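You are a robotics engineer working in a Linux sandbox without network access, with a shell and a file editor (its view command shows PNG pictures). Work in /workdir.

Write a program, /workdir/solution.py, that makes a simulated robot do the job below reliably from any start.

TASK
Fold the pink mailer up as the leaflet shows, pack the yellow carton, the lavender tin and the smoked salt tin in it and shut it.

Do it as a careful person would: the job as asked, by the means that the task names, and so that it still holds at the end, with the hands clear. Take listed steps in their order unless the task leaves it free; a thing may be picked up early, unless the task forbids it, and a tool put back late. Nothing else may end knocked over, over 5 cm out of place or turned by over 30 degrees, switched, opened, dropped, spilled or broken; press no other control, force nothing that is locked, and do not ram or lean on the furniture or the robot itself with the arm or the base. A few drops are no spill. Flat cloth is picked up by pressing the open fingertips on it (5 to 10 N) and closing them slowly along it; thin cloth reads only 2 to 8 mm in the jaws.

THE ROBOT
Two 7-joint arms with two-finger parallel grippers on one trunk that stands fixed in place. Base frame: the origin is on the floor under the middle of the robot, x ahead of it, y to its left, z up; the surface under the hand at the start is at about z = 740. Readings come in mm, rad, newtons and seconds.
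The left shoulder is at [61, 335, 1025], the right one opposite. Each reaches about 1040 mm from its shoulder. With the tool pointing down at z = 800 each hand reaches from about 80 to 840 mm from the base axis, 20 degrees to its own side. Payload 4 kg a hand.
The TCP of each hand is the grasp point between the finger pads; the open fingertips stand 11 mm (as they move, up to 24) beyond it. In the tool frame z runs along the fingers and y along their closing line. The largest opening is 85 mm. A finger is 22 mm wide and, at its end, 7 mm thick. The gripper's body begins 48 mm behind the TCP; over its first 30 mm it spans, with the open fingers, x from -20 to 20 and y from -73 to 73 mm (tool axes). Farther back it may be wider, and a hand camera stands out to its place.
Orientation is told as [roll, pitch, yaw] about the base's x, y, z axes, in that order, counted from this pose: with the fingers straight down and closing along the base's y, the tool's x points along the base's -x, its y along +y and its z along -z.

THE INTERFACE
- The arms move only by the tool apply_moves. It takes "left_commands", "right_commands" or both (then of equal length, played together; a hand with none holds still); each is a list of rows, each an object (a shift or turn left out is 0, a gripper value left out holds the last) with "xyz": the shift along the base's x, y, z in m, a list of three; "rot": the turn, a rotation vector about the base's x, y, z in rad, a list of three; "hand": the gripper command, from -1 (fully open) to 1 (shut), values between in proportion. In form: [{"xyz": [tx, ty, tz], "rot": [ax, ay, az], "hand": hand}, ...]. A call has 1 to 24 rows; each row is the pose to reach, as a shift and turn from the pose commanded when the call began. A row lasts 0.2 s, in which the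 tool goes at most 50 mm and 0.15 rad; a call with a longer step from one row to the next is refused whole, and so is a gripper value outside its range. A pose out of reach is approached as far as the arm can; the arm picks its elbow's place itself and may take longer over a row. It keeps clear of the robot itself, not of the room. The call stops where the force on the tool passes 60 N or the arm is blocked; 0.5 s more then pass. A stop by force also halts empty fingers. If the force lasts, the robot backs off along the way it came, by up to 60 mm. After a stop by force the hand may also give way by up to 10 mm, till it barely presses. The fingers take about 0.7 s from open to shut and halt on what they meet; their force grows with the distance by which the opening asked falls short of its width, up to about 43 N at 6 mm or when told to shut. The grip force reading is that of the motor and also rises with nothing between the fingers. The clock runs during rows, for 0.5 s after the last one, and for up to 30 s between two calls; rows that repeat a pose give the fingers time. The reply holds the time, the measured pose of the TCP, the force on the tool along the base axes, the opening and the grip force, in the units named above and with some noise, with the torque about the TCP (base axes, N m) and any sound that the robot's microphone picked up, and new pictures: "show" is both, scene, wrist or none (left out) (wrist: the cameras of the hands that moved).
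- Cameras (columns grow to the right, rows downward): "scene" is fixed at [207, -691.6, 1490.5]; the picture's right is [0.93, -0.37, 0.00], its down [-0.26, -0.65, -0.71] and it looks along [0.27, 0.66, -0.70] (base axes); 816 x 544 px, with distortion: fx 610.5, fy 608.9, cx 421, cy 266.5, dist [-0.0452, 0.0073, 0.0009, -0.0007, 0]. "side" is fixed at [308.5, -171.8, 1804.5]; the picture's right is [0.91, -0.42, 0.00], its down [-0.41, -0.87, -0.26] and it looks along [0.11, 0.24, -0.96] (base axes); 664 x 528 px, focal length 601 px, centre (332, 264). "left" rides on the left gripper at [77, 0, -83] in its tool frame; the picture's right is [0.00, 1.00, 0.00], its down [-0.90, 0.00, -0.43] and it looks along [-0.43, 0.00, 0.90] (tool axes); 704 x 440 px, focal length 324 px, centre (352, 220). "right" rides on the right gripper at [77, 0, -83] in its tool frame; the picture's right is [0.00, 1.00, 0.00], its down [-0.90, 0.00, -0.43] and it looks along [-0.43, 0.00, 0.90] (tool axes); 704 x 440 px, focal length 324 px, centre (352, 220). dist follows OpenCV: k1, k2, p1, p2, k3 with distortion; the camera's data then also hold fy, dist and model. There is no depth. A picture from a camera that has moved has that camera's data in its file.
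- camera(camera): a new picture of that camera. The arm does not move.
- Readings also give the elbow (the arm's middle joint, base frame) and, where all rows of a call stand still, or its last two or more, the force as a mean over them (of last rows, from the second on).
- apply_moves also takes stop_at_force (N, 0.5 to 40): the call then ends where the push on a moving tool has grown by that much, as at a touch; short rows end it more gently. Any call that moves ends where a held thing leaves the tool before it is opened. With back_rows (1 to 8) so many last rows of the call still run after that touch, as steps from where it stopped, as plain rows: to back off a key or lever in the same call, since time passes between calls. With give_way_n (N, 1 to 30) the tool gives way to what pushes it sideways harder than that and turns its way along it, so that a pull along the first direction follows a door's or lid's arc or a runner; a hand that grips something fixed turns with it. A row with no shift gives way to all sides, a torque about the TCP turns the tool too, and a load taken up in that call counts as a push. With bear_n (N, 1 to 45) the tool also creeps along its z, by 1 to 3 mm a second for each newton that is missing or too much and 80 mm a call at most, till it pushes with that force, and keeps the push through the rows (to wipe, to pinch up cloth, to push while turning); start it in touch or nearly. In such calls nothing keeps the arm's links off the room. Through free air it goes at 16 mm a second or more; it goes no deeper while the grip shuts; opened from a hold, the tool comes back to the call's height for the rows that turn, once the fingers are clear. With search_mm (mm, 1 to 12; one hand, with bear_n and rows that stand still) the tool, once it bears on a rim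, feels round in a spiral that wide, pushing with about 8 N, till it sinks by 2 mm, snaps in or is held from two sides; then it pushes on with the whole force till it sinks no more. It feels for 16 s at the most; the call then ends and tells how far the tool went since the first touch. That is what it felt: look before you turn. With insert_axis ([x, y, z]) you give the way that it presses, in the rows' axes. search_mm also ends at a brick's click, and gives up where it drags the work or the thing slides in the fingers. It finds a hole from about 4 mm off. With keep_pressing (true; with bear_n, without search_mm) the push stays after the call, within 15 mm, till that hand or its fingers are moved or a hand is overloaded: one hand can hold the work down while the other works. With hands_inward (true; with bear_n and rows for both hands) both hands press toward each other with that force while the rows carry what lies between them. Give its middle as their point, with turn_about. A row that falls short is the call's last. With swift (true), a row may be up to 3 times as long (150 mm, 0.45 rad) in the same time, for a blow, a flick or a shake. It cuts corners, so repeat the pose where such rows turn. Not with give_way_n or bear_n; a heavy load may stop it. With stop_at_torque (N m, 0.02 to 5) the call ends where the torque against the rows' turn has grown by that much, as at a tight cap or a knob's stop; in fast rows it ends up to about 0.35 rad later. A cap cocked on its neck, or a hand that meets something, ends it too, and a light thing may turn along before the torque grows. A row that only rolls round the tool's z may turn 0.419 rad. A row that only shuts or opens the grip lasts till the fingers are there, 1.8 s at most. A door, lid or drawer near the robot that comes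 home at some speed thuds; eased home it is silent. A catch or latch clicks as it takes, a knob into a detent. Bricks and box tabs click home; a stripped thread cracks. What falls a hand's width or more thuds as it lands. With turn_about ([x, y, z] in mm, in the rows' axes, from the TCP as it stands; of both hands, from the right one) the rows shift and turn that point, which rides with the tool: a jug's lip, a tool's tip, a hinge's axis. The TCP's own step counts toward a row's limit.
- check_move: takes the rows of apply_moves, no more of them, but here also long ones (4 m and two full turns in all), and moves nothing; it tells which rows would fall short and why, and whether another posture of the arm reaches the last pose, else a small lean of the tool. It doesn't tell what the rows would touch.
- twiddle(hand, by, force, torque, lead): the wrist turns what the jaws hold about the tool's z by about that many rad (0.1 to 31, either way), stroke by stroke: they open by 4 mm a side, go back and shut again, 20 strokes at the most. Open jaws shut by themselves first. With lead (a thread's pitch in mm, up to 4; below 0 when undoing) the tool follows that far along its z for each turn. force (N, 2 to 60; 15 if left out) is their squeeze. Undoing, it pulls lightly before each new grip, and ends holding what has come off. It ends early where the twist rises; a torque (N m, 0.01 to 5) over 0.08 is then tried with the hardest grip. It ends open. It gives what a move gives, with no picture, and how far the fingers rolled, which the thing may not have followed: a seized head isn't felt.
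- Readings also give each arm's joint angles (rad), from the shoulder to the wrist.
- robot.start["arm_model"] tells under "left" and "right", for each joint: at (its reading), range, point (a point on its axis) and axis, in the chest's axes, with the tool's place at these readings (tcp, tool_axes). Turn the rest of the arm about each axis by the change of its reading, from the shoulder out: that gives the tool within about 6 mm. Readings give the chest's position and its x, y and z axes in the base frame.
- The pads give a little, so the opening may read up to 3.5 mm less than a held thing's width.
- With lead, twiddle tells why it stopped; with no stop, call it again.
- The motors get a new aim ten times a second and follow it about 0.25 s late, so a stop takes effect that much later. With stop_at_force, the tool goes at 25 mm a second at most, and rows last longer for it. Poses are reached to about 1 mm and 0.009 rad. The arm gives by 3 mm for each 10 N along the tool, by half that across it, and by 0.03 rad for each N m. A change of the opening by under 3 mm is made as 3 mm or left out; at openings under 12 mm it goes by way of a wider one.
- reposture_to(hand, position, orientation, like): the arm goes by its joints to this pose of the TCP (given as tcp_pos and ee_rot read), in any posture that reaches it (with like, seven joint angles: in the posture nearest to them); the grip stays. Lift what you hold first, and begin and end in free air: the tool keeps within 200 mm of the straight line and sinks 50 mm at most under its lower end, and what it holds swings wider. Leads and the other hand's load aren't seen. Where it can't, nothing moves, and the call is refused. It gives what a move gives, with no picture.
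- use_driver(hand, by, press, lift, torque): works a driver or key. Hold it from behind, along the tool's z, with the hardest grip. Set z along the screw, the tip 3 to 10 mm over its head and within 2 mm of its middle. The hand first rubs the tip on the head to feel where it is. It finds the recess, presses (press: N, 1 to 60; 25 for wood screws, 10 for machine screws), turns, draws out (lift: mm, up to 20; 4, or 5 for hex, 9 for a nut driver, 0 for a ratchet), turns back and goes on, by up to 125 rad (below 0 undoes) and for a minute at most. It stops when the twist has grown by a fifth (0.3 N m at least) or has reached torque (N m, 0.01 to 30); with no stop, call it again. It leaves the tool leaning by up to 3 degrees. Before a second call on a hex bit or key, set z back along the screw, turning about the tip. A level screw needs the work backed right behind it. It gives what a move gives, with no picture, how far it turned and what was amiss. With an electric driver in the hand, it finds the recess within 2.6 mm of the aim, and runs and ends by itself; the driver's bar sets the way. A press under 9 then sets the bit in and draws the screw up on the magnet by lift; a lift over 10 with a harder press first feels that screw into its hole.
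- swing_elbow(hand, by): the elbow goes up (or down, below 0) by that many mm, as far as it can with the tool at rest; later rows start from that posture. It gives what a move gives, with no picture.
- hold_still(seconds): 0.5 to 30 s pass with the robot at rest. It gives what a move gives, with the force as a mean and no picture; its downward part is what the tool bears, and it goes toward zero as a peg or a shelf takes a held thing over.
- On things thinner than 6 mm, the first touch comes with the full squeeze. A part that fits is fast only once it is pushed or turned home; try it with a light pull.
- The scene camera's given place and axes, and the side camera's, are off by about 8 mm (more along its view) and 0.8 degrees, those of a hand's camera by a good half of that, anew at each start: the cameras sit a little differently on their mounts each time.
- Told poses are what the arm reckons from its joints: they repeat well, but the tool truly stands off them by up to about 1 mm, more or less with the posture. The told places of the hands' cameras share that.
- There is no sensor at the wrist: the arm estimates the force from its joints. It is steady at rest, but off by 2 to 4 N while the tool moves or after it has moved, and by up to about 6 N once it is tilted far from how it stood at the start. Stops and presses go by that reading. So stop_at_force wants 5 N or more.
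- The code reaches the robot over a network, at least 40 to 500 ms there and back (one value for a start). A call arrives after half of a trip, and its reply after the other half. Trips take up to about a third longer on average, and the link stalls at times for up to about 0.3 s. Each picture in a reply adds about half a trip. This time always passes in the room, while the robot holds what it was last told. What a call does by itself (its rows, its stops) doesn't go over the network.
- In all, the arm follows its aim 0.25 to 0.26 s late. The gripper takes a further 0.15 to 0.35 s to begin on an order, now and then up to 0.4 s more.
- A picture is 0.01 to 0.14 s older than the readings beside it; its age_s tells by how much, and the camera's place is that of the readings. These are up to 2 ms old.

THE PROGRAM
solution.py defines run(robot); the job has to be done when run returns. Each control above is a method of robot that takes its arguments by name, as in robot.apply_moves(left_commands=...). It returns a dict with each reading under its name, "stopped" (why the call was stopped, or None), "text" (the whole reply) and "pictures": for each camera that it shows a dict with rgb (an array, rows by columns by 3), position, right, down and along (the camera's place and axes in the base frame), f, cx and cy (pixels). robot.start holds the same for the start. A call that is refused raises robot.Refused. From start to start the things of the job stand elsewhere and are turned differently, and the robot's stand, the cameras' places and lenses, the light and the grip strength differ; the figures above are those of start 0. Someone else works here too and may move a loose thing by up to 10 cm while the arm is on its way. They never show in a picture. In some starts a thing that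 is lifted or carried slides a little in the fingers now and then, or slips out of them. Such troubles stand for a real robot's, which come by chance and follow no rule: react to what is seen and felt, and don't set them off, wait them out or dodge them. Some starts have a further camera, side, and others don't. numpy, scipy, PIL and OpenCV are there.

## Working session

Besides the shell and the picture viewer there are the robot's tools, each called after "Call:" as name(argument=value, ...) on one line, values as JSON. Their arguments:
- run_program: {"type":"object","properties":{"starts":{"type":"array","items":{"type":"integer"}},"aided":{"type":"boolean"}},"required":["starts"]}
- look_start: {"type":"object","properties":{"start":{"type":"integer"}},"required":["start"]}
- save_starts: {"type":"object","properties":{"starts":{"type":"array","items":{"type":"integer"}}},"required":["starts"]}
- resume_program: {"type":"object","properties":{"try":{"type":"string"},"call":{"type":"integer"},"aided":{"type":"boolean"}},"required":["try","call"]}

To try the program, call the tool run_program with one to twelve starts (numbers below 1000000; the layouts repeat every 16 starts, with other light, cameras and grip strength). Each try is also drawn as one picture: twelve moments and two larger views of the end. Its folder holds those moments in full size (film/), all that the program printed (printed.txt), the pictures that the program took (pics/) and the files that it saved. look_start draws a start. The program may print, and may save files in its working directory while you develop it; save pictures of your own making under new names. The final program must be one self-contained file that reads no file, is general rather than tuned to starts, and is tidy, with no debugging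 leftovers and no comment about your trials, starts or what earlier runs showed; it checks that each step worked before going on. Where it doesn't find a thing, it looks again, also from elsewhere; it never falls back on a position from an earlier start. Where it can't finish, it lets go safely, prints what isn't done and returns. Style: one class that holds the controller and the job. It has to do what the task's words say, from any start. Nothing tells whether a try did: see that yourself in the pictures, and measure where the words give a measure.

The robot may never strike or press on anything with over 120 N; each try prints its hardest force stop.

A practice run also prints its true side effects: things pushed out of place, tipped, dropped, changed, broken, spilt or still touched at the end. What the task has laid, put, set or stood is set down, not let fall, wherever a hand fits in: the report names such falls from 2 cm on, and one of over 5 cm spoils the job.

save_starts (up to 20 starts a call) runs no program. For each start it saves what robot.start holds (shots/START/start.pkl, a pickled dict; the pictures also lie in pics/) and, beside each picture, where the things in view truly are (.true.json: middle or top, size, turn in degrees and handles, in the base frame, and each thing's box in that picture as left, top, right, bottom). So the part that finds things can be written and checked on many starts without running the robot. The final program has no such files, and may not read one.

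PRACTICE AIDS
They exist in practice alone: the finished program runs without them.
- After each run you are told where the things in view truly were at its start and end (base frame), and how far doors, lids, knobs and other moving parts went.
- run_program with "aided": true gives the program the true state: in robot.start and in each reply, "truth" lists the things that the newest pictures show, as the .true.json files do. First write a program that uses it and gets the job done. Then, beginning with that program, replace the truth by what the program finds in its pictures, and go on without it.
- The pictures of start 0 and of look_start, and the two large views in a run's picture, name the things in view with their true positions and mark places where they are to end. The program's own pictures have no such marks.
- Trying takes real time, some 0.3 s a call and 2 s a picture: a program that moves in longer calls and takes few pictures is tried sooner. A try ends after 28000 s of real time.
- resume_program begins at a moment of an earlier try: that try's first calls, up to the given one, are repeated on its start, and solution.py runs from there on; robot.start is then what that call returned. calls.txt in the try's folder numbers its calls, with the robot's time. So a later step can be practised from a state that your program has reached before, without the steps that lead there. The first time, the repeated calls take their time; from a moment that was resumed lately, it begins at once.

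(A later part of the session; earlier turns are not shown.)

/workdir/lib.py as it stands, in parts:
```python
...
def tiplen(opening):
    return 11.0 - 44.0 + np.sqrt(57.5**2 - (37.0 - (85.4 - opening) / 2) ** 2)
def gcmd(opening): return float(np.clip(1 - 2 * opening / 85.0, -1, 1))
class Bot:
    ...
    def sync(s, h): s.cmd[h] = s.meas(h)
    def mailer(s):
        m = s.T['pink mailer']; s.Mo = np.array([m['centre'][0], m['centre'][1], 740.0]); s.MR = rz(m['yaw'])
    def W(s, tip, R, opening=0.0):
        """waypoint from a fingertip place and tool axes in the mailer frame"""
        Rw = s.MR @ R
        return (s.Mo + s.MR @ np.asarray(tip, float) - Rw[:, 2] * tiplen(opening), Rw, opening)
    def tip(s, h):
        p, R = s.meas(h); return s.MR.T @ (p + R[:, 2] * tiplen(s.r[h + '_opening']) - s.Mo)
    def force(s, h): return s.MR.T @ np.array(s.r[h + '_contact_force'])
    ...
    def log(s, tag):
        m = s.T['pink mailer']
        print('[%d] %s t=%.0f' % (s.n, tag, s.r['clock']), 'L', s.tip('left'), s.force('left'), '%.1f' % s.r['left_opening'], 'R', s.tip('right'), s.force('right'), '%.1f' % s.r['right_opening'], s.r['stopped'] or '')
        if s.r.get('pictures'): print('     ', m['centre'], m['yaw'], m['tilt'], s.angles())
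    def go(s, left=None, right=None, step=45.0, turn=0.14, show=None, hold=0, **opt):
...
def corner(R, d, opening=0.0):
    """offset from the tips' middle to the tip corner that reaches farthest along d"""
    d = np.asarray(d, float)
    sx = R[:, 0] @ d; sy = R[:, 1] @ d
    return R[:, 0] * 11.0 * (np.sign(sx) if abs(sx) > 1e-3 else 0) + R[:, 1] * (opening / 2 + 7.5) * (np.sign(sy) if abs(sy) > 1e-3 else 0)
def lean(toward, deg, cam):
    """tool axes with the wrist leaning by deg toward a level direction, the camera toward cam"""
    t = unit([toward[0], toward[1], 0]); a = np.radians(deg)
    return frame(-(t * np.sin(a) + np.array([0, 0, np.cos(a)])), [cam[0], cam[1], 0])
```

Call:
run_program(starts=[15], aided=true)

```text
start 15: the program ran to its end; ended at 25 s after 11 calls; force stops 0; side effects: gift box is still touched; picture: runs/003_start15/film.png
truly, at the start (base frame, mm): pink mailer middle [440.0, 183.0, 741.0], turned -78.0 degrees; yellow carton middle [488.0, -304.0, 755.0], turned 7.0 degrees; pink mailer inside top [444.0, 184.0, 743.0], turned -78.0 degrees; lavender tin middle [468.0, -146.0, 756.0], turned 7.0 degrees; smoked salt tin middle [478.0, -225.0, 756.0], turned 7.0 degrees; pink mailer right back ear middle [544.0, 94.0, 741.0], turned to 0.0 degrees (shut 90.0, open 0.0); pink mailer back wall middle [523.0, 201.0, 741.0], turned to -0.0 degrees (shut 90.0, open 0.0); pink mailer right outer wall middle [465.0, 67.0, 741.0], turned to -0.0 degrees (shut 90.0, open 0.0); pink mailer right lid wing middle [625.0, 121.0, 741.0], turned to 0.0 degrees (shut 90.0, open 0.0); orange prep tray middle [478.0, -227.0, 745.0], turned 7.0 degrees; pink mailer lid middle [604.0, 218.0, 741.0], turned to -0.0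 degrees (shut 90.0, open 0.0); pink mailer right wall top middle [472.0, 34.0, 741.0], turned to 0.0 degrees (shut 90.0, open 0.0); pink mailer right inner wall middle [479.0, 1.0, 741.0], turned to 0.0 degrees (shut 90.0, open 0.0); pink mailer right front ear middle [381.0, 60.0, 741.0], turned to -0.0 degrees (shut 90.0, open 0.0); pink mailer left back ear middle [499.0, 307.0, 741.0], turned to 0.0 degrees (shut 90.0, open 0.0); pink mailer front wall middle [358.0, 166.0, 741.0], turned to 0.0 degrees (shut 90.0, open 0.0)
truly, at the end (base frame, mm): pink mailer middle [443.0, 183.0, 741.0], turned -77.0 degrees; yellow carton middle [488.0, -304.0, 755.0], turned 7.0 degrees; pink mailer inside top [447.0, 184.0, 743.0], turned -77.0 degrees; lavender tin middle [468.0, -146.0, 756.0], turned 7.0 degrees; smoked salt tin middle [478.0, -225.0, 756.0], turned 7.0 degrees; pink mailer left outer wall middle [416.0, 299.0, 741.0], turned to 0.0 degrees (shut 90.0, open 0.0); pink mailer left back ear middle [499.0, 308.0, 742.0], turned to 0.0 degrees (shut 90.0, open 0.0); pink mailer front wall middle [361.0, 164.0, 742.0], turned to 0.7 degrees (shut 90.0, open 0.0); pink mailer back wall middle [526.0, 203.0, 741.0], turned to 0.0 degrees (shut 90.0, open 0.0); pink mailer right front ear middle [387.0, 58.0, 742.0], turned to 0.0 degrees (shut 90.0, open 0.0); pink mailer left wall top middle [408.0, 332.0, 742.0], turned to -0.0 degrees (shut 90.0, open 0.0); pink mailer left front ear middle [337.0, 270.0, 742.0], turned to 0.0 degrees (shut 90.0, open 0.0); pink mailer left inner wall middle [400.0, 364.0, 742.0], turned to -0.0 degrees (shut 90.0, open 0.0); pink mailer left lid wing middle [584.0, 318.0, 742.0], turned to 0.0 degrees (shut 90.0, open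 0.0); pink mailer lid middle [606.0, 222.0, 742.0], turned to -0.0 degrees (shut 90.0, open 0.0); pink mailer right outer wall middle [470.0, 67.0, 742.0], turned to 0.0 degrees (shut 90.0, open 0.0)
truly, parts that move: pink mailer right back ear turns from 90 (shut) to 0 (open) degrees: 0 at the start, 0 to 0 on the way, 0 at the end; pink mailer back wall turns from 90 (shut) to 0 (open) degrees: -0 at the start, -0 to -0 on the way, 0 at the end; pink mailer right outer wall turns from 90 (shut) to 0 (open) degrees: -0 at the start, -0 to -0 on the way, 0 at the end; pink mailer right lid wing turns from 90 (shut) to 0 (open) degrees: 0 at the start, 0 to 0 on the way, 0 at the end; pink mailer lid turns from 90 (shut) to 0 (open) degrees: -0 at the start, -0 to -0 on the way, -0 at the end; pink mailer right wall top turns from 90 (shut) to 0 (open) degrees: 0 at the start, 0 to 0 on the way, 0 at the end; pink mailer right inner wall turns from 90 (shut) to 0 (open) degrees: 0 at the start, 0 to 0 on the way, 0 at the end; pink mailer right front ear turns from 90 (shut) to 0 (open) degrees: -0 at the start, -0 to -0 on the way, 0 at the end
[1] above t=3 L [-53.   25.2  63.4] [ 0.5 -0.1 -0.1] 0.0 R [  42.8 -136.4  102.7] [ 0.2 -3.7 -1.3] 0.0 
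[2] down t=6 L [-53.1  25.    3. ] [-2.9 -1.  11.4] 0.0 R [  43.  -130.8    3. ] [-0.9 -1.9 -1. ] 0.0 
      [440.0, 183.0, 741.0] -78.0 0 bw=0 fw=0 lbe=0 lfe=0 liw=-0 llw=0 low=0 lwt=-0 lid=-0 rfe=-0 row=-0
[3] y -115 t=7 L [-53.1  25.    3. ] [-2.8 -0.9 11.3] 0.0 R [  43.5 -126.7    3.3] [-0.8 -4.7 -1. ] 0.0 
[4] y -113 t=9 L [-53.   25.3   3.1] [-2.8 -0.5 10.8] 0.0 R [  43.7 -125.6    3.2] [ 0.8 -6.6  0. ] 0.0 
[5] y -111 t=10 L [-53.1  26.1   3.1] [-2.9  0.5 10.3] 0.0 R [  43.8 -124.3    3.2] [ 1.5 -7.5  1.2] 0.0 
[6] y -109 t=11 L [-53.1  26.6   3.1] [-2.7  1.2 10. ] 0.0 R [  44.2 -122.7    2.9] [ 2.3 -7.1  0.7] 0.0 
[7] arc 5 t=13 L [-52.9  26.9   3.1] [-2.3  1.1 10.1] 0.0 R [  44.6 -122.4    6.9] [ 1.7 -5.7 -2.3] 0.0 
      [443.0, 183.0, 741.0] -77.0 0 bw=0 fw=4 lbe=0 lfe=0 liw=-0 llw=0 low=0 lwt=-0 lid=-0 rfe=0 row=0
[8] arc 15 t=15 L [-52.7  26.9   3.2] [-2.4  1.3 10.2] 0.0 R [  43.9 -117.9   17.6] [ 1.  -2.2 -2.5] 0.0 
      [443.0, 183.0, 741.0] -77.0 0 bw=0 fw=1 lbe=0 lfe=0 liw=-0 llw=0 low=0 lwt=-0 lid=-0 rfe=0 row=0
[9] arc 30 t=18 L [-52.7  26.9   3.2] [-2.4  1.4 10.1] 0.0 R [  43.2 -113.    31.2] [ 0.3 -1.7 -2.2] 0.0 
      [443.0, 183.0, 741.0] -77.0 0 bw=0 fw=1 lbe=0 lfe=0 liw=-0 llw=0 low=0 lwt=-0 lid=-0 rfe=0 row=0
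[10] free t=19 L [-52.7  26.9   3.2] [-2.2  1.3 10.2] 0.0 R [  43.5 -125.5   37.9] [ 0.4 -1.6 -0.8] 0.0 
      [443.0, 183.0, 741.0] -77.0 0 bw=0 fw=1 lbe=0 lfe=0 liw=-0 llw=0 low=0 lwt=-0 lid=-0 rfe=0 row=0
[11] free t=24 L [-52.6  26.9   3.2] [-2.2  1.3 10.2] 0.0 R [  43.5 -125.5   37.8] [ 0.3 -1.6 -0.8] 0.0 
      [443.0, 183.0, 741.0] -77.0 0 bw=0 fw=1 lbe=0 lfe=0 liw=-0 llw=0 low=0 lwt=-0 lid=-0 rfe=0 row=0
```

```bash
cd /workdir; cat > e.py <<'EOF'
def run(robot):
    b = Bot(robot); b.mailer()
    RL = lean([-1, 0], 25, [0, -1]); RR = lean([1, 0], 20, [0, -1])
    cl = corner(RL, [0, 0, -1]); cr = corner(RR, [0, 0.3, -1])
    b.go(left=b.W([-30, 25, 60] - cl, RL), right=b.W([50, -125, 100] - cr, RR), hold=2)
    b.sync('left'); b.sync('right')
    b.go(left=b.W([-30, 25, -10] - cl, RL), right=b.W([50, -120, 0.8] - cr, RR), step=15, hold=2); b.log('down')
    b.go(right=b.W([50, -112, 0.8] - cr, RR), hold=2); b.log('in')
    def arc(a, r=58.0): return b.W(np.array([50, -54 - r * np.cos(np.radians(a)), 0.8 + r * np.sin(np.radians(a))]) - cr, RR)
    for a0, a1 in ((0, 5), (5, 15), (15, 30)):
        b.go(right=[arc(a) for a in np.arange(a0 + 2.5, a1 + .1, 2.5)], hold=2, show='both'); b.log('arc %d' % a1)
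    b.go(right=arc(30, 70), hold=2, show='both'); b.log('free')
    b.go(right=arc(30, 70), hold=20, show='both'); b.log('free')
EOF
cat lib.py e.py > solution.py
```

```text
(no output)
```

Call:
run_program(starts=[15], aided=true)

```text
start 15: the program ran to its end; ended at 20 s after 8 calls; force stops 0; side effects: gift box is still touched; picture: runs/004_start15/film.png
truly, at the start (base frame, mm): pink mailer middle [440.0, 183.0, 741.0], turned -78.0 degrees; yellow carton middle [488.0, -304.0, 755.0], turned 7.0 degrees; pink mailer inside top [444.0, 184.0, 743.0], turned -78.0 degrees; lavender tin middle [468.0, -146.0, 756.0], turned 7.0 degrees; smoked salt tin middle [478.0, -225.0, 756.0], turned 7.0 degrees; pink mailer right back ear middle [544.0, 94.0, 741.0], turned to 0.0 degrees (shut 90.0, open 0.0); pink mailer back wall middle [523.0, 201.0, 741.0], turned to -0.0 degrees (shut 90.0, open 0.0); pink mailer right outer wall middle [465.0, 67.0, 741.0], turned to -0.0 degrees (shut 90.0, open 0.0); pink mailer right lid wing middle [625.0, 121.0, 741.0], turned to 0.0 degrees (shut 90.0, open 0.0); orange prep tray middle [478.0, -227.0, 745.0], turned 7.0 degrees; pink mailer lid middle [604.0, 218.0, 741.0], turned to -0.0 degrees (shut 90.0, open 0.0); pink mailer right wall top middle [472.0, 34.0, 741.0], turned to 0.0 degrees (shut 90.0, open 0.0); pink mailer right inner wall middle [479.0, 1.0, 741.0], turned to 0.0 degrees (shut 90.0, open 0.0); pink mailer right front ear middle [381.0, 60.0, 741.0], turned to -0.0 degrees (shut 90.0, open 0.0); pink mailer left back ear middle [499.0, 307.0, 741.0], turned to 0.0 degrees (shut 90.0, open 0.0); pink mailer front wall middle [358.0, 166.0, 741.0], turned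 to 0.0 degrees (shut 90.0, open 0.0)
truly, at the end (base frame, mm): pink mailer middle [440.0, 183.0, 741.0], turned -78.0 degrees; yellow carton middle [488.0, -304.0, 755.0], turned 7.0 degrees; pink mailer inside top [444.0, 184.0, 743.0], turned -78.0 degrees; lavender tin middle [468.0, -146.0, 756.0], turned 7.0 degrees; smoked salt tin middle [478.0, -225.0, 756.0], turned 7.0 degrees; pink mailer back wall middle [523.0, 201.0, 741.0], turned to 0.0 degrees (shut 90.0, open 0.0); pink mailer front wall middle [358.0, 166.0, 741.0], turned to 0.0 degrees (shut 90.0, open 0.0); pink mailer right front ear middle [381.0, 60.0, 742.0], turned to -0.0 degrees (shut 90.0, open 0.0); pink mailer left outer wall middle [415.0, 300.0, 741.0], turned to 0.0 degrees (shut 90.0, open 0.0); pink mailer left back ear middle [499.0, 307.0, 741.0], turned to 0.0 degrees (shut 90.0, open 0.0); pink mailer left wall top middle [408.0, 333.0, 742.0], turned to -0.0 degrees (shut 90.0, open 0.0); pink mailer left front ear middle [336.0, 272.0, 742.0], turned to 0.0 degrees (shut 90.0, open 0.0); pink mailer lid middle [604.0, 218.0, 742.0], turned to -0.0 degrees (shut 90.0, open 0.0); pink mailer right outer wall middle [465.0, 67.0, 741.0], turned to 0.0 degrees (shut 90.0, open 0.0); pink mailer right back ear middle [544.0, 94.0, 742.0], turned to 0.0 degrees (shut 90.0, open 0.0); pink mailer left inner wall middle [402.0, 365.0, 742.0], turned to -0.0 degrees (shut 90.0, open 0.0)
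truly, parts that move: pink mailer right back ear turns from 90 (shut) to 0 (open) degrees: 0 at the start, 0 to 0 on the way, 0 at the end; pink mailer back wall turns from 90 (shut) to 0 (open) degrees: -0 at the start, -0 to -0 on the way, 0 at the end; pink mailer right outer wall turns from 90 (shut) to 0 (open) degrees: -0 at the start, -0 to -0 on the way, 0 at the end; pink mailer right lid wing turns from 90 (shut) to 0 (open) degrees: 0 at the start, 0 to 0 on the way, 0 at the end; pink mailer lid turns from 90 (shut) to 0 (open) degrees: -0 at the start, -0 to -0 on the way, -0 at the end; pink mailer right wall top turns from 90 (shut) to 0 (open) degrees: 0 at the start, 0 to 0 on the way, 0 at the end; pink mailer right inner wall turns from 90 (shut) to 0 (open) degrees: 0 at the start, 0 to 0 on the way, 0 at the end; pink mailer right front ear turns from 90 (shut) to 0 (open) degrees: -0 at the start, -0 to -0 on the way, -0 at the end
[2] down t=6 L [-23.2  25.8   2.8] [-3.5 -4.1 23.6] 0.0 R [  43.6 -131.4    3. ] [-0.9 -1.9 -1.1] 0.0 
[3] in t=7 L [-23.2  25.8   2.8] [-3.8 -3.8 23.5] 0.0 R [  43.7 -123.4    3.6] [-2.1 -3.6  0.3] 0.0 
[4] arc 5 t=9 L [-23.2  25.8   2.7] [-3.6 -3.7 23.6] 0.0 R [  43.7 -122.6    8. ] [-0.5 -1.5 -1.7] 0.0 
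      [440.0, 183.0, 741.0] -78.0 0 bw=0 fw=0 lbe=0 lfe=0 liw=-0 low=0 lwt=-0 lid=-0 rbe=0 rfe=-0 row=0
[5] arc 15 t=11 L [-23.2  25.9   2.7] [-3.5 -3.8 23.5] 0.0 R [  43.2 -121.2   18.3] [-0.4 -1.3 -1.9] 0.0 
      [440.0, 183.0, 741.0] -78.0 0 bw=0 fw=0 lbe=0 lfe=0 liw=-0 low=0 lwt=-0 lid=-0 rbe=0 rfe=-0 row=0
[6] arc 30 t=13 L [-23.1  25.9   2.7] [-3.5 -3.8 23.6] 0.0 R [  43.7 -115.5   32.8] [-0.8 -2.8 -2.1] 0.0 
      [440.0, 183.0, 741.0] -78.0 0 bw=0 fw=0 lbe=0 lfe=0 liw=-0 low=0 lwt=-0 lid=-0 rbe=0 rfe=-0 row=0
[7] free t=15 L [-23.1  25.9   2.7] [-3.4 -3.6 23.4] 0.0 R [  43.8 -125.8   38.1] [ 0.4 -1.7 -2.8] 0.0 
      [440.0, 183.0, 741.0] -78.0 0 bw=0 fw=0 lbe=0 lfe=0 liw=-0 low=0 lwt=-0 lid=-0 rbe=0 rfe=-0 row=0
[8] free t=20 L [-23.1  25.9   2.7] [-3.3 -3.3 23.5] 0.0 R [  43.7 -125.7   38. ] [ 0.4 -1.7 -2.7] 0.0 
      [440.0, 183.0, 741.0] -78.0 0 bw=0 fw=0 lbe=0 lfe=0 liw=-0 low=0 lwt=-0 lid=-0 rbe=0 rfe=-0 row=0
```

```bash
cd /workdir; cat > e.py <<'EOF'
def run(robot):
    b = Bot(robot); b.mailer()
    P = np.array([-260, 90, 0.])
    for op in (0.0, 30.0):
      for toward, degs in (([1, 0], (0, 10, 20, 30, 45)), ([-1, 0], (20,)), ([0, -1], (10, 20, 30))):
        for d in degs:
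            R = lean(toward, d, [0, -1]); c = corner(R, [0, 0, -1], op)
            b.go(left=b.W(P + [0, 0, 25] - c, R, op), hold=3); b.sync('left')
            b.go(left=b.W(P + [0, 0, 3] - c, R, op), hold=2); f0 = b.force('left')
            out = []
            for z in (0, -2, -4, -7):
                b.go(left=b.W(P + [0, 0, z] - c, R, op), hold=2)
                out.append('%.1f/%.1fN' % (b.tip('left')[2] + c[2], (b.force('left') - f0)[2]))
            print(op, b.r['left_opening'], toward, d, 'corner z:', ' '.join(out))
            b.go(left=b.W(P + [0, 0, 25] - c, R, op))
EOF
cat lib.py e.py > solution.py
```

```text
(no output)
```

Call:
run_program(starts=[15], aided=true)

```text
start 15: the program ran to its end; ended at 179 s after 126 calls; force stops 0; side effects: none; picture: runs/005_start15/film.png
truly, at the start (base frame, mm): pink mailer middle [440.0, 183.0, 741.0], turned -78.0 degrees; yellow carton middle [488.0, -304.0, 755.0], turned 7.0 degrees; pink mailer inside top [444.0, 184.0, 743.0], turned -78.0 degrees; lavender tin middle [468.0, -146.0, 756.0], turned 7.0 degrees; smoked salt tin middle [478.0, -225.0, 756.0], turned 7.0 degrees; pink mailer right back ear middle [544.0, 94.0, 741.0], turned to 0.0 degrees (shut 90.0, open 0.0); pink mailer back wall middle [523.0, 201.0, 741.0], turned to -0.0 degrees (shut 90.0, open 0.0); pink mailer right outer wall middle [465.0, 67.0, 741.0], turned to -0.0 degrees (shut 90.0, open 0.0); pink mailer right lid wing middle [625.0, 121.0, 741.0], turned to 0.0 degrees (shut 90.0, open 0.0); orange prep tray middle [478.0, -227.0, 745.0], turned 7.0 degrees; pink mailer lid middle [604.0, 218.0, 741.0], turned to -0.0 degrees (shut 90.0, open 0.0); pink mailer right wall top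 middle [472.0, 34.0, 741.0], turned to 0.0 degrees (shut 90.0, open 0.0); pink mailer right inner wall middle [479.0, 1.0, 741.0], turned to 0.0 degrees (shut 90.0, open 0.0); pink mailer right front ear middle [381.0, 60.0, 741.0], turned to -0.0 degrees (shut 90.0, open 0.0); pink mailer left back ear middle [499.0, 307.0, 741.0], turned to 0.0 degrees (shut 90.0, open 0.0); pink mailer front wall middle [358.0, 166.0, 741.0], turned to 0.0 degrees (shut 90.0, open 0.0)
truly, at the end (base frame, mm): pink mailer middle [440.0, 183.0, 741.0], turned -78.0 degrees; yellow carton middle [488.0, -304.0, 755.0], turned 7.0 degrees; pink mailer inside top [444.0, 184.0, 743.0], turned -78.0 degrees; lavender tin middle [468.0, -146.0, 756.0], turned 7.0 degrees; smoked salt tin middle [478.0, -225.0, 756.0], turned 7.0 degrees; pink mailer left inner wall middle [401.0, 365.0, 741.0], turned to 0.0 degrees (shut 90.0, open 0.0); pink mailer left wall top middle [408.0, 333.0, 741.0], turned to 0.0 degrees (shut 90.0, open 0.0); pink mailer left back ear middle [499.0, 307.0, 741.0], turned to 0.0 degrees (shut 90.0, open 0.0); pink mailer left outer wall middle [415.0, 300.0, 741.0], turned to -0.0 degrees (shut 90.0, open 0.0); pink mailer left lid wing middle [583.0, 315.0, 741.0], turned to 0.0 degrees (shut 90.0, open 0.0); pink mailer left front ear middle [336.0, 272.0, 741.0], turned to -0.0 degrees (shut 90.0, open 0.0); pink mailer back wall middle [523.0, 201.0, 741.0], turned to -0.0 degrees (shut 90.0, open 0.0); pink mailer lid middle [604.0, 218.0, 741.0], turned to -0.0 degrees (shut 90.0, open 0.0); orange prep tray middle [478.0, -227.0, 745.0], turned 7.0 degrees; pink mailer tuck flap middle [681.0, 235.0, 741.0], turned to -0.0 degrees (shut 90.0, open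 0.0); pink mailer front wall middle [358.0, 166.0, 741.0], turned to 0.0 degrees (shut 90.0, open 0.0)
truly, parts that move: pink mailer right back ear turns from 90 (shut) to 0 (open) degrees: 0 at the start, 0 to 0 on the way, 0 at the end; pink mailer back wall turns from 90 (shut) to 0 (open) degrees: -0 at the start, -0 to -0 on the way, -0 at the end; pink mailer right outer wall turns from 90 (shut) to 0 (open) degrees: -0 at the start, -0 to -0 on the way, -0 at the end; pink mailer right lid wing turns from 90 (shut) to 0 (open) degrees: 0 at the start, 0 to 0 on the way, 0 at the end; pink mailer lid turns from 90 (shut) to 0 (open) degrees: -0 at the start, -0 to -0 on the way, -0 at the end; pink mailer right wall top turns from 90 (shut) to 0 (open) degrees: 0 at the start, 0 to 0 on the way, 0 at the end; pink mailer right inner wall turns from 90 (shut) to 0 (open) degrees: 0 at the start, 0 to 0 on the way, 0 at the end; pink mailer right front ear turns from 90 (shut) to 0 (open) degrees: -0 at the start, -0 to -0 on the way, -0 at the end
0.0 0.0 [1, 0] 0 corner z: 0.1/-0.5N -0.3/2.4N -0.3/6.2N -0.3/12.8N
0.0 0.0 [1, 0] 10 corner z: 0.1/-0.3N -1.2/2.1N -1.3/6.1N -1.4/12.6N
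0.0 0.0 [1, 0] 20 corner z: -0.5/0.1N -1.6/2.5N -1.7/5.1N -1.7/11.5N
0.0 0.0 [1, 0] 30 corner z: -0.5/-0.6N -1.8/0.5N -1.8/4.0N -1.9/10.4N
0.0 0.0 [1, 0] 45 corner z: 0.6/0.6N -1.6/1.5N -2.3/4.8N -2.2/10.9N
0.0 0.0 [-1, 0] 20 corner z: -0.4/0.3N -1.7/2.2N -1.8/7.5N -1.8/14.2N
0.0 0.0 [0, -1] 10 corner z: 0.0/0.0N -0.5/3.8N -0.5/7.0N -0.5/13.6N
0.0 0.0 [0, -1] 20 corner z: -0.3/0.5N -0.5/5.8N -0.5/7.9N -0.5/14.9N
0.0 0.0 [0, -1] 30 corner z: -0.5/0.2N -0.5/4.8N -0.5/9.3N -0.5/15.9N
30.0 30.1 [1, 0] 0 corner z: -0.2/1.1N -0.3/5.0N -0.4/9.7N -0.4/16.1N
30.0 30.8 [1, 0] 10 corner z: -0.2/0.4N -0.8/2.3N -1.1/6.3N -1.9/10.5N
30.0 30.8 [1, 0] 20 corner z: 0.3/0.0N -1.1/2.3N -1.9/5.7N -3.1/9.2N
30.0 30.4 [1, 0] 30 corner z: 0.1/-0.1N -1.2/1.3N -2.2/4.4N -4.1/6.3N
30.0 30.4 [1, 0] 45 corner z: -0.1/-0.6N -1.6/1.6N -2.7/3.3N -4.9/4.5N
30.0 30.8 [-1, 0] 20 corner z: 0.7/-1.1N -1.1/1.0N -1.8/5.1N -3.2/8.1N
30.0 30.4 [0, -1] 10 corner z: -0.3/0.1N -0.4/3.9N -0.4/8.7N -0.4/15.5N
30.0 30.4 [0, -1] 20 corner z: 0.1/-0.1N -0.1/4.1N -0.1/9.7N -0.2/16.4N
30.0 30.4 [0, -1] 30 corner z: 0.0/-0.6N -0.1/4.1N -0.2/8.8N -0.1/15.5N
```

```bash
cd /workdir; sed -i 's/(opening \/ 2 + 7.5)/(opening \/ 2 + 4.0)/; s/return 11.0 - 44.0 +/return 10.6 - 44.0 +/' lib.py; cat > e.py <<'EOF'
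def run(robot):
    b = Bot(robot); b.mailer()
    RL = lean([-1, 0], 25, [0, -1]); RR = lean([1, 0], 15, [0, -1])
    cl = corner(RL, [0, 0, -1]); cr = corner(RR, [0, 0.3, -1])
    b.go(left=b.W([-20, 25, 60] - cl, RL), right=b.W([50, -125, 100] - cr, RR), hold=2)
    b.sync('left'); b.sync('right')
    b.go(left=b.W([-20, 25, -10] - cl, RL), right=b.W([50, -120, -0.5] - cr, RR), step=15, hold=2); b.log('down')
    b.go(right=b.W([50, -111, -0.5] - cr, RR), step=2, hold=2); b.log('in')
    def arc(a, r=57.0): return b.W(np.array([50, -54 - r * np.cos(np.radians(a)), -0.5 + r * np.sin(np.radians(a))]) - cr, RR)
    for a0, a1 in ((0, 5), (5, 15), (15, 30)):
        b.go(right=[arc(a) for a in np.arange(a0 + 2.5, a1 + .1, 2.5)], hold=2, show='both'); b.log('arc %d' % a1)
    b.go(right=arc(30, 70), hold=2, show='both'); b.log('free')
    b.go(right=arc(30, 70), hold=20, show='both'); b.log('free')
EOF
cat lib.py e.py > solution.py
```

```text
(no output)
```

Call:
run_program(starts=[15], aided=true)

```text
start 15: the program ran to its end; ended at 21 s after 8 calls; force stops 0; side effects: gift box is still touched; picture: runs/006_start15/film.png
truly, at the start (base frame, mm): pink mailer middle [440.0, 183.0, 741.0], turned -78.0 degrees; yellow carton middle [488.0, -304.0, 755.0], turned 7.0 degrees; pink mailer inside top [444.0, 184.0, 743.0], turned -78.0 degrees; lavender tin middle [468.0, -146.0, 756.0], turned 7.0 degrees; smoked salt tin middle [478.0, -225.0, 756.0], turned 7.0 degrees; pink mailer right back ear middle [544.0, 94.0, 741.0], turned to 0.0 degrees (shut 90.0, open 0.0); pink mailer back wall middle [523.0, 201.0, 741.0], turned to -0.0 degrees (shut 90.0, open 0.0); pink mailer right outer wall middle [465.0, 67.0, 741.0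], turned to -0.0 degrees (shut 90.0, open 0.0); pink mailer right lid wing middle [625.0, 121.0, 741.0], turned to 0.0 degrees (shut 90.0, open 0.0); orange prep tray middle [478.0, -227.0, 745.0], turned 7.0 degrees; pink mailer lid middle [604.0, 218.0, 741.0], turned to -0.0 degrees (shut 90.0, open 0.0); pink mailer right wall top middle [472.0, 34.0, 741.0], turned to 0.0 degrees (shut 90.0, open 0.0); pink mailer right inner wall middle [479.0, 1.0, 741.0], turned to 0.0 degrees (shut 90.0, open 0.0); pink mailer right front ear middle [381.0, 60.0, 741.0], turned to -0.0 degrees (shut 90.0, open 0.0); pink mailer left back ear middle [499.0, 307.0, 741.0], turned to 0.0 degrees (shut 90.0, open 0.0); pink mailer front wall middle [358.0, 166.0, 741.0], turned to 0.0 degrees (shut 90.0, open 0.0)
truly, at the end (base frame, mm): pink mailer middle [441.0, 183.0, 741.0], turned -78.0 degrees; yellow carton middle [488.0, -304.0, 755.0], turned 7.0 degrees; pink mailer inside top [445.0, 184.0, 743.0], turned -78.0 degrees; lavender tin middle [468.0, -146.0, 756.0], turned 7.0 degrees; smoked salt tin middle [478.0, -225.0, 756.0], turned 7.0 degrees; pink mailer back wall middle [524.0, 201.0, 741.0], turned to 0.0 degrees (shut 90.0, open 0.0); pink mailer front wall middle [359.0, 165.0, 742.0], turned to 0.1 degrees (shut 90.0, open 0.0); pink mailer right front ear middle [383.0, 59.0, 742.0], turned to 0.0 degrees (shut 90.0, open 0.0); pink mailer left outer wall middle [416.0, 299.0, 741.0], turned to 0.0 degrees (shut 90.0, open 0.0); pink mailer left back ear middle [499.0, 307.0, 742.0], turned to 0.0 degrees (shut 90.0, open 0.0); pink mailer left wall top middle [409.0, 332.0, 742.0], turned to -0.0 degrees (shut 90.0, open 0.0); pink mailer left front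 ear middle [337.0, 272.0, 742.0], turned to 0.0 degrees (shut 90.0, open 0.0); pink mailer lid middle [605.0, 218.0, 742.0], turned to -0.0 degrees (shut 90.0, open 0.0); pink mailer right back ear middle [545.0, 94.0, 742.0], turned to 0.0 degrees (shut 90.0, open 0.0); pink mailer right outer wall middle [466.0, 67.0, 741.0], turned to 0.0 degrees (shut 90.0, open 0.0); pink mailer left lid wing middle [584.0, 316.0, 742.0], turned to 0.0 degrees (shut 90.0, open 0.0)
truly, parts that move: pink mailer right back ear turns from 90 (shut) to 0 (open) degrees: 0 at the start, 0 to 0 on the way, 0 at the end; pink mailer back wall turns from 90 (shut) to 0 (open) degrees: -0 at the start, -0 to -0 on the way, 0 at the end; pink mailer right outer wall turns from 90 (shut) to 0 (open) degrees: -0 at the start, -0 to -0 on the way, 0 at the end; pink mailer right lid wing turns from 90 (shut) to 0 (open) degrees: 0 at the start, 0 to 0 on the way, 0 at the end; pink mailer lid turns from 90 (shut) to 0 (open) degrees: -0 at the start, -0 to -0 on the way, -0 at the end; pink mailer right wall top turns from 90 (shut) to 0 (open) degrees: 0 at the start, 0 to 0 on the way, -0 at the end; pink mailer right inner wall turns from 90 (shut) to 0 (open) degrees: 0 at the start, 0 to 0 on the way, 0 at the end; pink mailer right front ear turns from 90 (shut) to 0 (open) degrees: -0 at the start, -0 to -0 on the way, 0 at the end
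[2] down t=6 L [-17.1  25.1   3.1] [-4.2 -4.5 27.7] 0.0 R [  46.3 -131.1    0.9] [-0.9 -2.  -0.8] 0.0 
[3] in t=8 L [-17.   25.2   3.1] [-4.1 -4.1 27.6] 0.0 R [  46.3 -126.4    1. ] [-0.3 -8.7 -0.9] 0.0 
[4] arc 5 t=9 L [-16.8  25.5   3.1] [-3.8 -3.7 27.6] 0.0 R [  46.5 -125.9    5. ] [-1.8 -7.3 -2.5] 0.0 
      [441.0, 183.0, 741.0] -78.0 0 bw=0 fw=4 lbe=0 lfe=0 llw=0 low=0 lwt=-0 lid=-0 rbe=0 rfe=0 row=0
[5] arc 15 t=12 L [-16.7  25.6   3.3] [-3.8 -3.5 27.4] 0.0 R [  46.1 -120.4   15.6] [ 0.7 -1.1 -1.8] 0.0 
      [441.0, 183.0, 741.0] -78.0 0 bw=0 fw=0 lbe=0 lfe=0 llw=0 low=0 lwt=-0 lid=-0 rbe=0 rfe=0 row=0
[6] arc 30 t=14 L [-16.7  25.6   3.3] [-3.6 -3.5 27.6] 0.0 R [  46.6 -114.9   29.2] [ 0.8 -2.2 -1.9] 0.0 
      [441.0, 183.0, 741.0] -78.0 0 bw=0 fw=0 lbe=0 lfe=0 low=0 lwt=-0 lid=-0 rbe=0 rfe=0 row=0 rwt=-0
[7] free t=16 L [-16.7  25.7   3.3] [-3.8 -3.5 27.4] 0.0 R [  46.2 -125.8   35.9] [-0.8 -0.8 -0.8] 0.0 
      [441.0, 183.0, 741.0] -78.0 0 bw=0 fw=0 lbe=0 lfe=0 llw=-0 low=0 lwt=-0 lid=-0 rbe=0 rfe=0 row=0
[8] free t=21 L [-16.6  25.7   3.3] [-3.5 -3.4 27.5] 0.0 R [  46.2 -125.8   35.8] [-0.9 -0.7 -0.9] 0.0 
      [441.0, 183.0, 741.0] -78.0 0 bw=0 fw=0 lbe=0 lfe=0 llw=0 low=0 lwt=-0 lid=-0 rbe=0 rfe=0 row=0
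```

```bash
cd /workdir; cat > e.py <<'EOF'
def run(robot):
    b = Bot(robot); b.mailer()
    RL = lean([-1, 0], 25, [0, -1]); RR = lean([1, 0], 15, [0, -1])
    cl = corner(RL, [0, 0, -1]); cr = corner(RR, [0, 0.3, -1])
    b.go(left=b.W([-20, 25, 60] - cl, RL), right=b.W([50, -125, 100] - cr, RR), hold=2)
    b.sync('left'); b.sync('right')
    b.go(left=b.W([-20, 25, -12] - cl, RL), right=b.W([50, -120, 10] - cr, RR), step=15, hold=2); b.log('down')
    def arc(a, r): return b.W(np.array([50, -54 - r * np.cos(np.radians(a)), -0.5 + r * np.sin(np.radians(a))]) - cr, RR)
    for r, top, da in ((57, 10, 5), (57, 20, 10), (55, 20, 10), (55, 40, 10), (55, 60, 15)):
        b.go(right=[b.W([50, -130, 20] - cr, RR), arc(0, 68)], hold=1)
        b.go(right=arc(0, r), step=3, hold=1); b.log('in')
        b.go(right=[arc(a, r) for a in np.arange(da, top + .1, da)], show='both'); b.log('arc %d' % top)
        b.go(right=arc(top, r), hold=10, show='both'); b.log('wait')
        b.go(right=[arc(top, 75), arc(top / 2, 75)], hold=2, show='both'); b.log('free')
EOF
cat lib.py e.py > solution.py
```

```text
(no output)
```

Call:
run_program(starts=[15], aided=true)

```text
start 15: the program ran to its end; ended at 55 s after 27 calls; force stops 0; side effects: gift box is still touched; picture: runs/007_start15/film.png
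truly, at the start (base frame, mm): pink mailer middle [440.0, 183.0, 741.0], turned -78.0 degrees; yellow carton middle [488.0, -304.0, 755.0], turned 7.0 degrees; pink mailer inside top [444.0, 184.0, 743.0], turned -78.0 degrees; lavender tin middle [468.0, -146.0, 756.0], turned 7.0 degrees; smoked salt tin middle [478.0, -225.0, 756.0], turned 7.0 degrees; pink mailer right back ear middle [544.0, 94.0, 741.0], turned to 0.0 degrees (shut 90.0, open 0.0); pink mailer back wall middle [523.0, 201.0, 741.0], turned to -0.0 degrees (shut 90.0, open 0.0); pink mailer right outer wall middle [465.0, 67.0, 741.0], turned to -0.0 degrees (shut 90.0, open 0.0); pink mailer right lid wing middle [625.0, 121.0, 741.0], turned to 0.0 degrees (shut 90.0, open 0.0); orange prep tray middle [478.0, -227.0, 745.0], turned 7.0 degrees; pink mailer lid middle [604.0, 218.0, 741.0], turned to -0.0 degrees (shut 90.0, open 0.0); pink mailer right wall top middle [472.0, 34.0, 741.0], turned to 0.0 degrees (shut 90.0, open 0.0); pink mailer right inner wall middle [479.0, 1.0, 741.0], turned to 0.0 degrees (shut 90.0, open 0.0); pink mailer right front ear middle [381.0, 60.0, 741.0], turned to -0.0 degrees (shut 90.0, open 0.0); pink mailer left back ear middle [499.0, 307.0, 741.0], turned to 0.0 degrees (shut 90.0, open 0.0); pink mailer front wall middle [358.0, 166.0, 741.0], turned to 0.0 degrees (shut 90.0, open 0.0)
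truly, at the end (base frame, mm): pink mailer middle [443.0, 183.0, 741.0], turned -77.0 degrees; yellow carton middle [488.0, -304.0, 755.0], turned 7.0 degrees; pink mailer inside top [447.0, 183.0, 743.0], turned -77.0 degrees; lavender tin middle [468.0, -146.0, 756.0], turned 7.0 degrees; smoked salt tin middle [478.0, -225.0, 756.0], turned 7.0 degrees; pink mailer back wall middle [526.0, 201.0, 742.0], turned to 0.1 degrees (shut 90.0, open 0.0); pink mailer front wall middle [361.0, 164.0, 741.0], turned to 0.0 degrees (shut 90.0, open 0.0); pink mailer right front ear middle [386.0, 58.0, 742.0], turned to 0.0 degrees (shut 90.0, open 0.0); pink mailer left outer wall middle [417.0, 299.0, 741.0], turned to 0.0 degrees (shut 90.0, open 0.0); pink mailer left back ear middle [500.0, 307.0, 742.0], turned to 0.0 degrees (shut 90.0, open 0.0); pink mailer left wall top middle [409.0, 332.0, 742.0], turned to -0.0 degrees (shut 90.0, open 0.0); pink mailer left front ear middle [338.0, 270.0, 742.0], turned to 0.0 degrees (shut 90.0, open 0.0); pink mailer lid middle [606.0, 220.0, 742.0], turned to -0.1 degrees (shut 90.0, open 0.0); pink mailer right back ear middle [548.0, 95.0, 742.0], turned to 0.0 degrees (shut 90.0, open 0.0); pink mailer right outer wall middle [470.0, 67.0, 742.0], turned to 0.1 degrees (shut 90.0, open 0.0); pink mailer left lid wing middle [584.0, 317.0, 742.0], turned to 0.0 degrees (shut 90.0, open 0.0)
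truly, parts that move: pink mailer right back ear turns from 90 (shut) to 0 (open) degrees: 0 at the start, 0 to 0 on the way, 0 at the end; pink mailer back wall turns from 90 (shut) to 0 (open) degrees: -0 at the start, -0 to 0.1 on the way, 0.1 at the end; pink mailer right outer wall turns from 90 (shut) to 0 (open) degrees: -0 at the start, -0 to 0.1 on the way, 0.1 at the end; pink mailer right lid wing turns from 90 (shut) to 0 (open) degrees: 0 at the start, 0 to 0 on the way, 0 at the end; pink mailer lid turns from 90 (shut) to 0 (open) degrees: -0 at the start, -0.1 to -0 on the way, -0.1 at the end; pink mailer right wall top turns from 90 (shut) to 0 (open) degrees: 0 at the start, 0 to 0 on the way, -0 at the end; pink mailer right inner wall turns from 90 (shut) to 0 (open) degrees: 0 at the start, 0 to 0 on the way, 0 at the end; pink mailer right front ear turns from 90 (shut) to 0 (open) degrees: -0 at the start, -0 to -0 on the way, 0 at the end
0.5] 0.0 
      [441.0, 183.0, 741.0] -78.0 0 bw=0 fw=0 lbe=0 lfe=0 low=0 lwt=-0 lid=-0 rbe=0 rfe=0 row=0 rwt=-0
[12] free t=24 L [-16.1  25.3   3.2] [-4.  -5.2 32.9] 0.0 R [  45.9 -139.2   13.8] [-0.1 -0.8  0.1] 0.0 
      [441.0, 183.0, 741.0] -78.0 0 bw=0 fw=0 lbe=0 lfe=0 llw=-0 low=0 lwt=-0 lid=-0 rbe=0 rfe=0 row=0
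[14] in t=28 L [-16.   25.4   3.2] [-3.9 -4.8 32.6] 0.0 R [  46.5 -125.3    0.8] [ 2.2 -9.6  2.7] 0.0 
[15] arc 20 t=29 L [-15.7  25.7   3. ] [-3.7 -4.6 33. ] 0.0 R [  46.6 -116.7   19.7] [-1.7 -1.7 -1.2] 0.0 
      [442.0, 183.0, 741.0] -78.0 0 bw=0 fw=-0 lbe=0 lfe=0 low=0 lwt=-0 lid=-0 rbe=0 rfe=0 row=0 rwt=-0
[16] wait t=32 L [-15.6  25.7   3. ] [-3.6 -4.5 32.7] 0.0 R [  46.3 -117.6   19.6] [-1.1 -1.6 -0.7] 0.0 
      [442.0, 183.0, 741.0] -78.0 0 bw=0 fw=0 lbe=0 lfe=0 low=0 lwt=-0 lid=-0 rbe=0 rfe=0 row=0 rwt=-0
[17] free t=34 L [-15.6  25.7   3. ] [-3.7 -4.5 32.7] 0.0 R [  46.2 -138.9   13.9] [-0.9 -0.6 -1.7] 0.0 
      [442.0, 183.0, 741.0] -78.0 0 bw=0 fw=0 lbe=0 lfe=0 llw=0 low=0 lwt=-0 lid=-0 rbe=0 rfe=0 row=0
[19] in t=38 L [-15.6  25.8   3. ] [-3.5 -4.2 32.4] 0.0 R [  46.3 -125.     0.7] [-0.1 -8.8  2.1] 0.0 
[20] arc 40 t=39 L [-15.5  26.    3. ] [-3.2 -4.1 32.4] 0.0 R [  46.8 -107.5   35.8] [-2.2 -0.9 -2.2] 0.0 
      [442.0, 183.0, 741.0] -78.0 0 bw=0 fw=0 lbe=0 lfe=0 low=0 lwt=-0 lid=-0 rbe=0 rfe=0 row=0 rwt=-0
[21] wait t=42 L [-15.4  26.    3. ] [-3.3 -4.  32.5] 0.0 R [  46.6 -107.9   35.6] [-2.  -0.9 -2.3] 0.0 
      [442.0, 183.0, 741.0] -78.0 0 bw=0 fw=0 lbe=0 lfe=0 low=0 lwt=-0 lid=-0 rbe=0 rfe=0 row=0 rwt=-0
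[22] free t=44 L [-15.4  26.2   3. ] [-3.2 -3.9 32.4] 0.0 R [  46.3 -136.1   26. ] [-0.4  0.5 -1. ] 0.0 
      [442.0, 183.0, 741.0] -78.0 0 bw=0 fw=0 lbe=0 lfe=0 llw=0 low=0 lwt=-0 lid=-0 rbe=0 rfe=0 row=0
[24] in t=48 L [-15.4  26.1   3. ] [-3.2 -3.7 32.3] 0.0 R [  46.5 -124.1    0.8] [-1.2 -9.7  2.1] 0.0 
[25] arc 60 t=50 L [-15.3  27.2   3. ] [-2.5 -3.  31.2] 0.0 R [ 46.7 -92.4  47.5] [-0.3 -0.6 -1.6] 0.0 
      [443.0, 183.0, 741.0] -77.0 0 bw=0 fw=0 lbe=0 lfe=0 low=0 lwt=-0 lid=-0 rbe=0 rfe=0 row=0 rwt=-0
[26] wait t=53 L [-15.3  27.2   3. ] [-2.6 -3.2 31.9] 0.0 R [ 46.3 -92.5  47.6] [-0.3 -0.8 -1.5] 0.0 
      [443.0, 183.0, 741.0] -77.0 0 bw=0 fw=0 lbe=0 lfe=0 low=0 lwt=-0 lid=-0 rbe=0 rfe=0 row=0 rwt=-0
[27] free t=55 L [-15.2  27.2   3. ] [-2.7 -3.2 31.8] 0.0 R [  46.4 -129.5   38.2] [ 0.1 -1.4 -2. ] 0.0 
      [443.0, 183.0, 741.0] -77.0 0 bw=0 fw=0 lbe=0 lfe=0 llw=0 low=0 lwt=-0 lid=-0 rbe=0 rfe=0 row=0
```

```bash
cd /workdir; head -14 runs/007_start15/printed.txt; python3 -c "
from PIL import Image
import glob
f=sorted(glob.glob('runs/006_start15/pics/*right.png'));print(f)
a=Image.open(f[2]).resize((1408,880),Image.LANCZOS);a.save('v/a.png')"
```

```text
[2] down t=6 L [-16.5  24.5   3. ] [-4.8 -6.8 33.5] 0.0 R [  45.8 -131.5   11.1] [-0.6 -1.7 -0.7] 0.0 
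[4] in t=9 L [-16.4  24.5   3. ] [-4.9 -6.3 33.4] 0.0 R [  46.7 -126.4    0.8] [ 1.9 -8.3  2.4] 0.0 
[5] arc 10 t=10 L [-16.3  24.8   3. ] [-4.6 -6.  33.4] 0.0 R [  46.8 -125.8    7.6] [ 0.9 -6.7 -1.6] 0.0 
      [440.0, 183.0, 741.0] -78.0 0 bw=0 fw=6 lbe=0 lfe=0 llw=-0 low=0 lwt=-0 lid=-0 rbe=0 rfe=0 row=0
[6] wait t=13 L [-16.3  24.9   3.2] [-4.5 -5.6 33.1] 0.0 R [  47.  -125.5    7.7] [ 1.4 -6.4 -1.6] 0.0 
      [441.0, 183.0, 741.0] -78.0 0 bw=0 fw=6 lbe=0 lfe=0 llw=-0 low=0 lwt=-0 lid=-0 rbe=0 rfe=0 row=0
[7] free t=15 L [-16.2  25.    3.2] [-4.3 -5.5 33.1] 0.0 R [  46.3 -140.3    7.2] [ 0.5 -1.4 -2.6] 0.0 
      [441.0, 183.0, 741.0] -78.0 0 bw=0 fw=0 lbe=0 lfe=0 llw=-0 low=0 lwt=-0 lid=-0 rbe=0 rfe=0 row=0
[9] in t=18 L [-16.2  25.1   3.2] [-4.2 -5.3 32.8] 0.0 R [  46.2 -125.6    0.9] [-0.5 -5.   2.7] 0.0 
[10] arc 20 t=20 L [-16.2  25.2   3.2] [-4.1 -5.3 33. ] 0.0 R [  46.8 -119.    19.3] [ 1.4 -2.  -0.7] 0.0 
      [441.0, 183.0, 741.0] -78.0 0 bw=0 fw=-0 lbe=0 lfe=0 low=0 lwt=-0 lid=-0 rbe=0 rfe=0 row=0 rwt=-0
[11] wait t=23 L [-16.1  25.3   3.2] [-4.1 -5.2 33.1] 0.0 R [  46.5 -119.2   19.5] [ 1.4 -2.1 -0.5] 0.0 
      [441.0, 183.0, 741.0] -78.0 0 bw=0 fw=0 lbe=0 lfe=0 low=0 lwt=-0 lid=-0 rbe=0 rfe=0 row=0 rwt=-0
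[12] free t=24 L [-16.1  25.3   3.2] [-4.  -5.2 32.9] 0.0 R [  45.9 -139.2   13.8] [-0.1 -0.8  0.1] 0.0 
['runs/006_start15/pics/000_right.png', 'runs/006_start15/pics/005_right.png', 'runs/006_start15/pics/006_right.png', 'runs/006_start15/pics/007_right.png', 'runs/006_start15/pics/008_right.png', 'runs/006_start15/pics/009_right.png']
```

View /workdir/v/a.png

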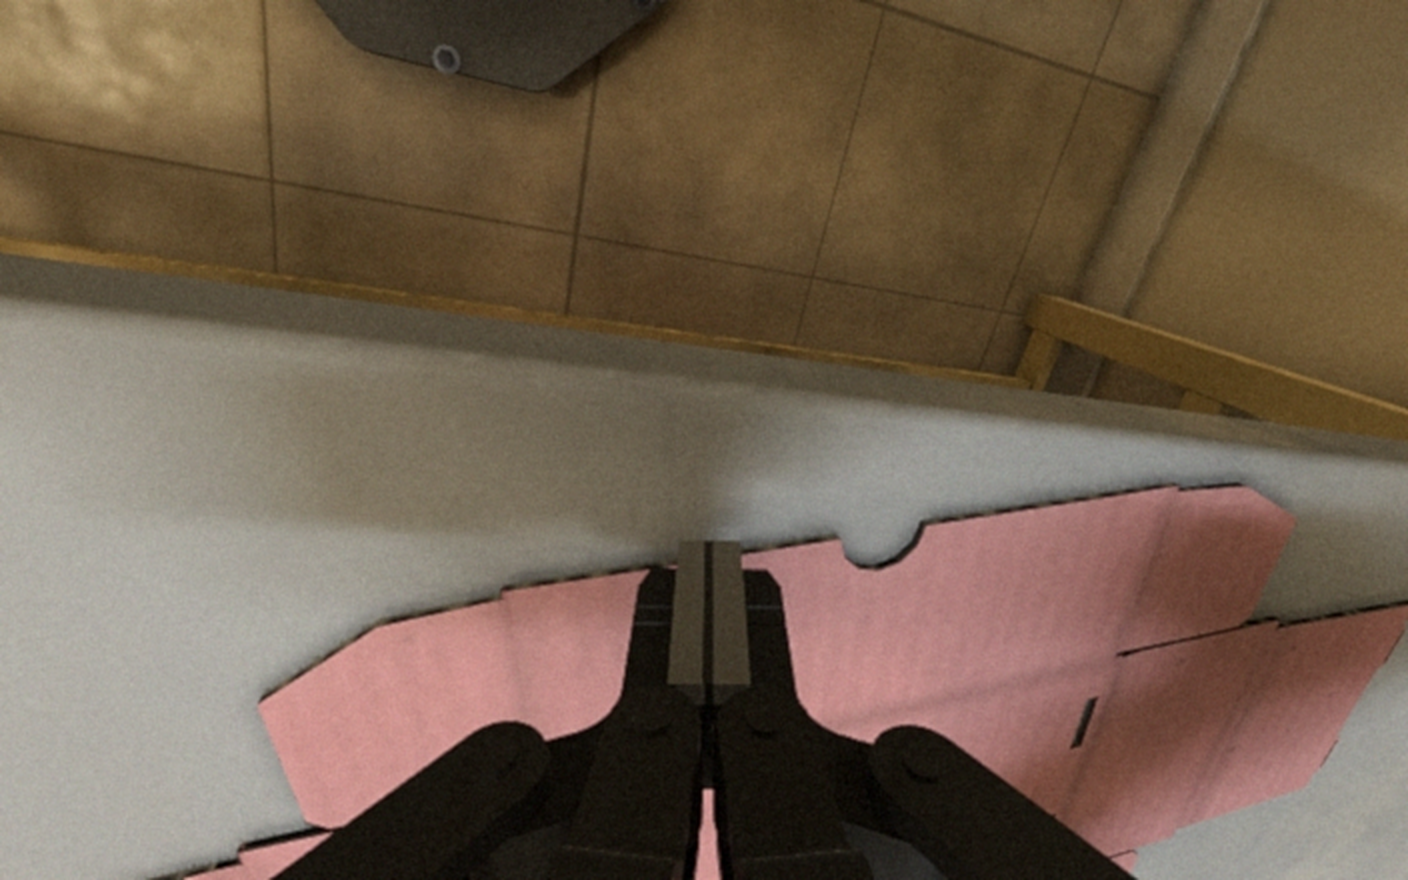

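```bash
cd /workdir; cat >> lib.py <<'EOF'
def ang(b, name):
    t = b.T.get('pink mailer ' + name)
    return ('%.1f' % t['now']) if t and 'pink mailer ' + name in b.seen else '?'
EOF
cat > e.py <<'EOF'
def run(robot):
    b = Bot(robot); b.mailer()
    RL = lean([-1, 0], 25, [0, -1]); RR = lean([1, -1.2], 28, [0, -1])
    cl = corner(RL, [0, 0, -1])
    b.go(left=b.W([-20, 25, 60] - cl, RL), hold=2)
    b.sync('left')
    b.go(left=b.W([-20, 25, -3] - cl, RL), step=15, hold=1)
    b.go(left=b.W([-30, -50, -3] - cl, RL), step=10, hold=1, show='both'); b.log('dragged'); b.mailer()
    p = b.tip('left'); b.go(left=b.W([p[0], p[1], -5], RL))
    cr = corner(RR, [0, 1, -0.2])
    b.go(right=b.W([50, -135, 60] - cr, RR), hold=2); b.sync('right')
    def arc(a, r): return b.W(np.array([50, -54 - r * np.cos(np.radians(a)), r * np.sin(np.radians(a))]) - cr, RR)
    b.go(right=[b.W([50, -130, -22] - cr, RR), b.W([50, -110, -22] - cr, RR)], hold=2, show='both'); b.log('under')
    for a in (-12, -8, -4, 0, 5, 10, 20, 30, 20, 10, 0, -10, 20, 40, 60, 40, 20, 0, 60, 80, 90, 60, 40):
        b.go(right=arc(a, 50), step=8, hold=2, show='both'); print(a, ang(b, 'front wall'), b.tip('right') + cr, b.force('right'), b.force('left'), b.r['right_torque'])
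EOF
cat lib.py e.py > solution.py
```

```text
(no output)
```

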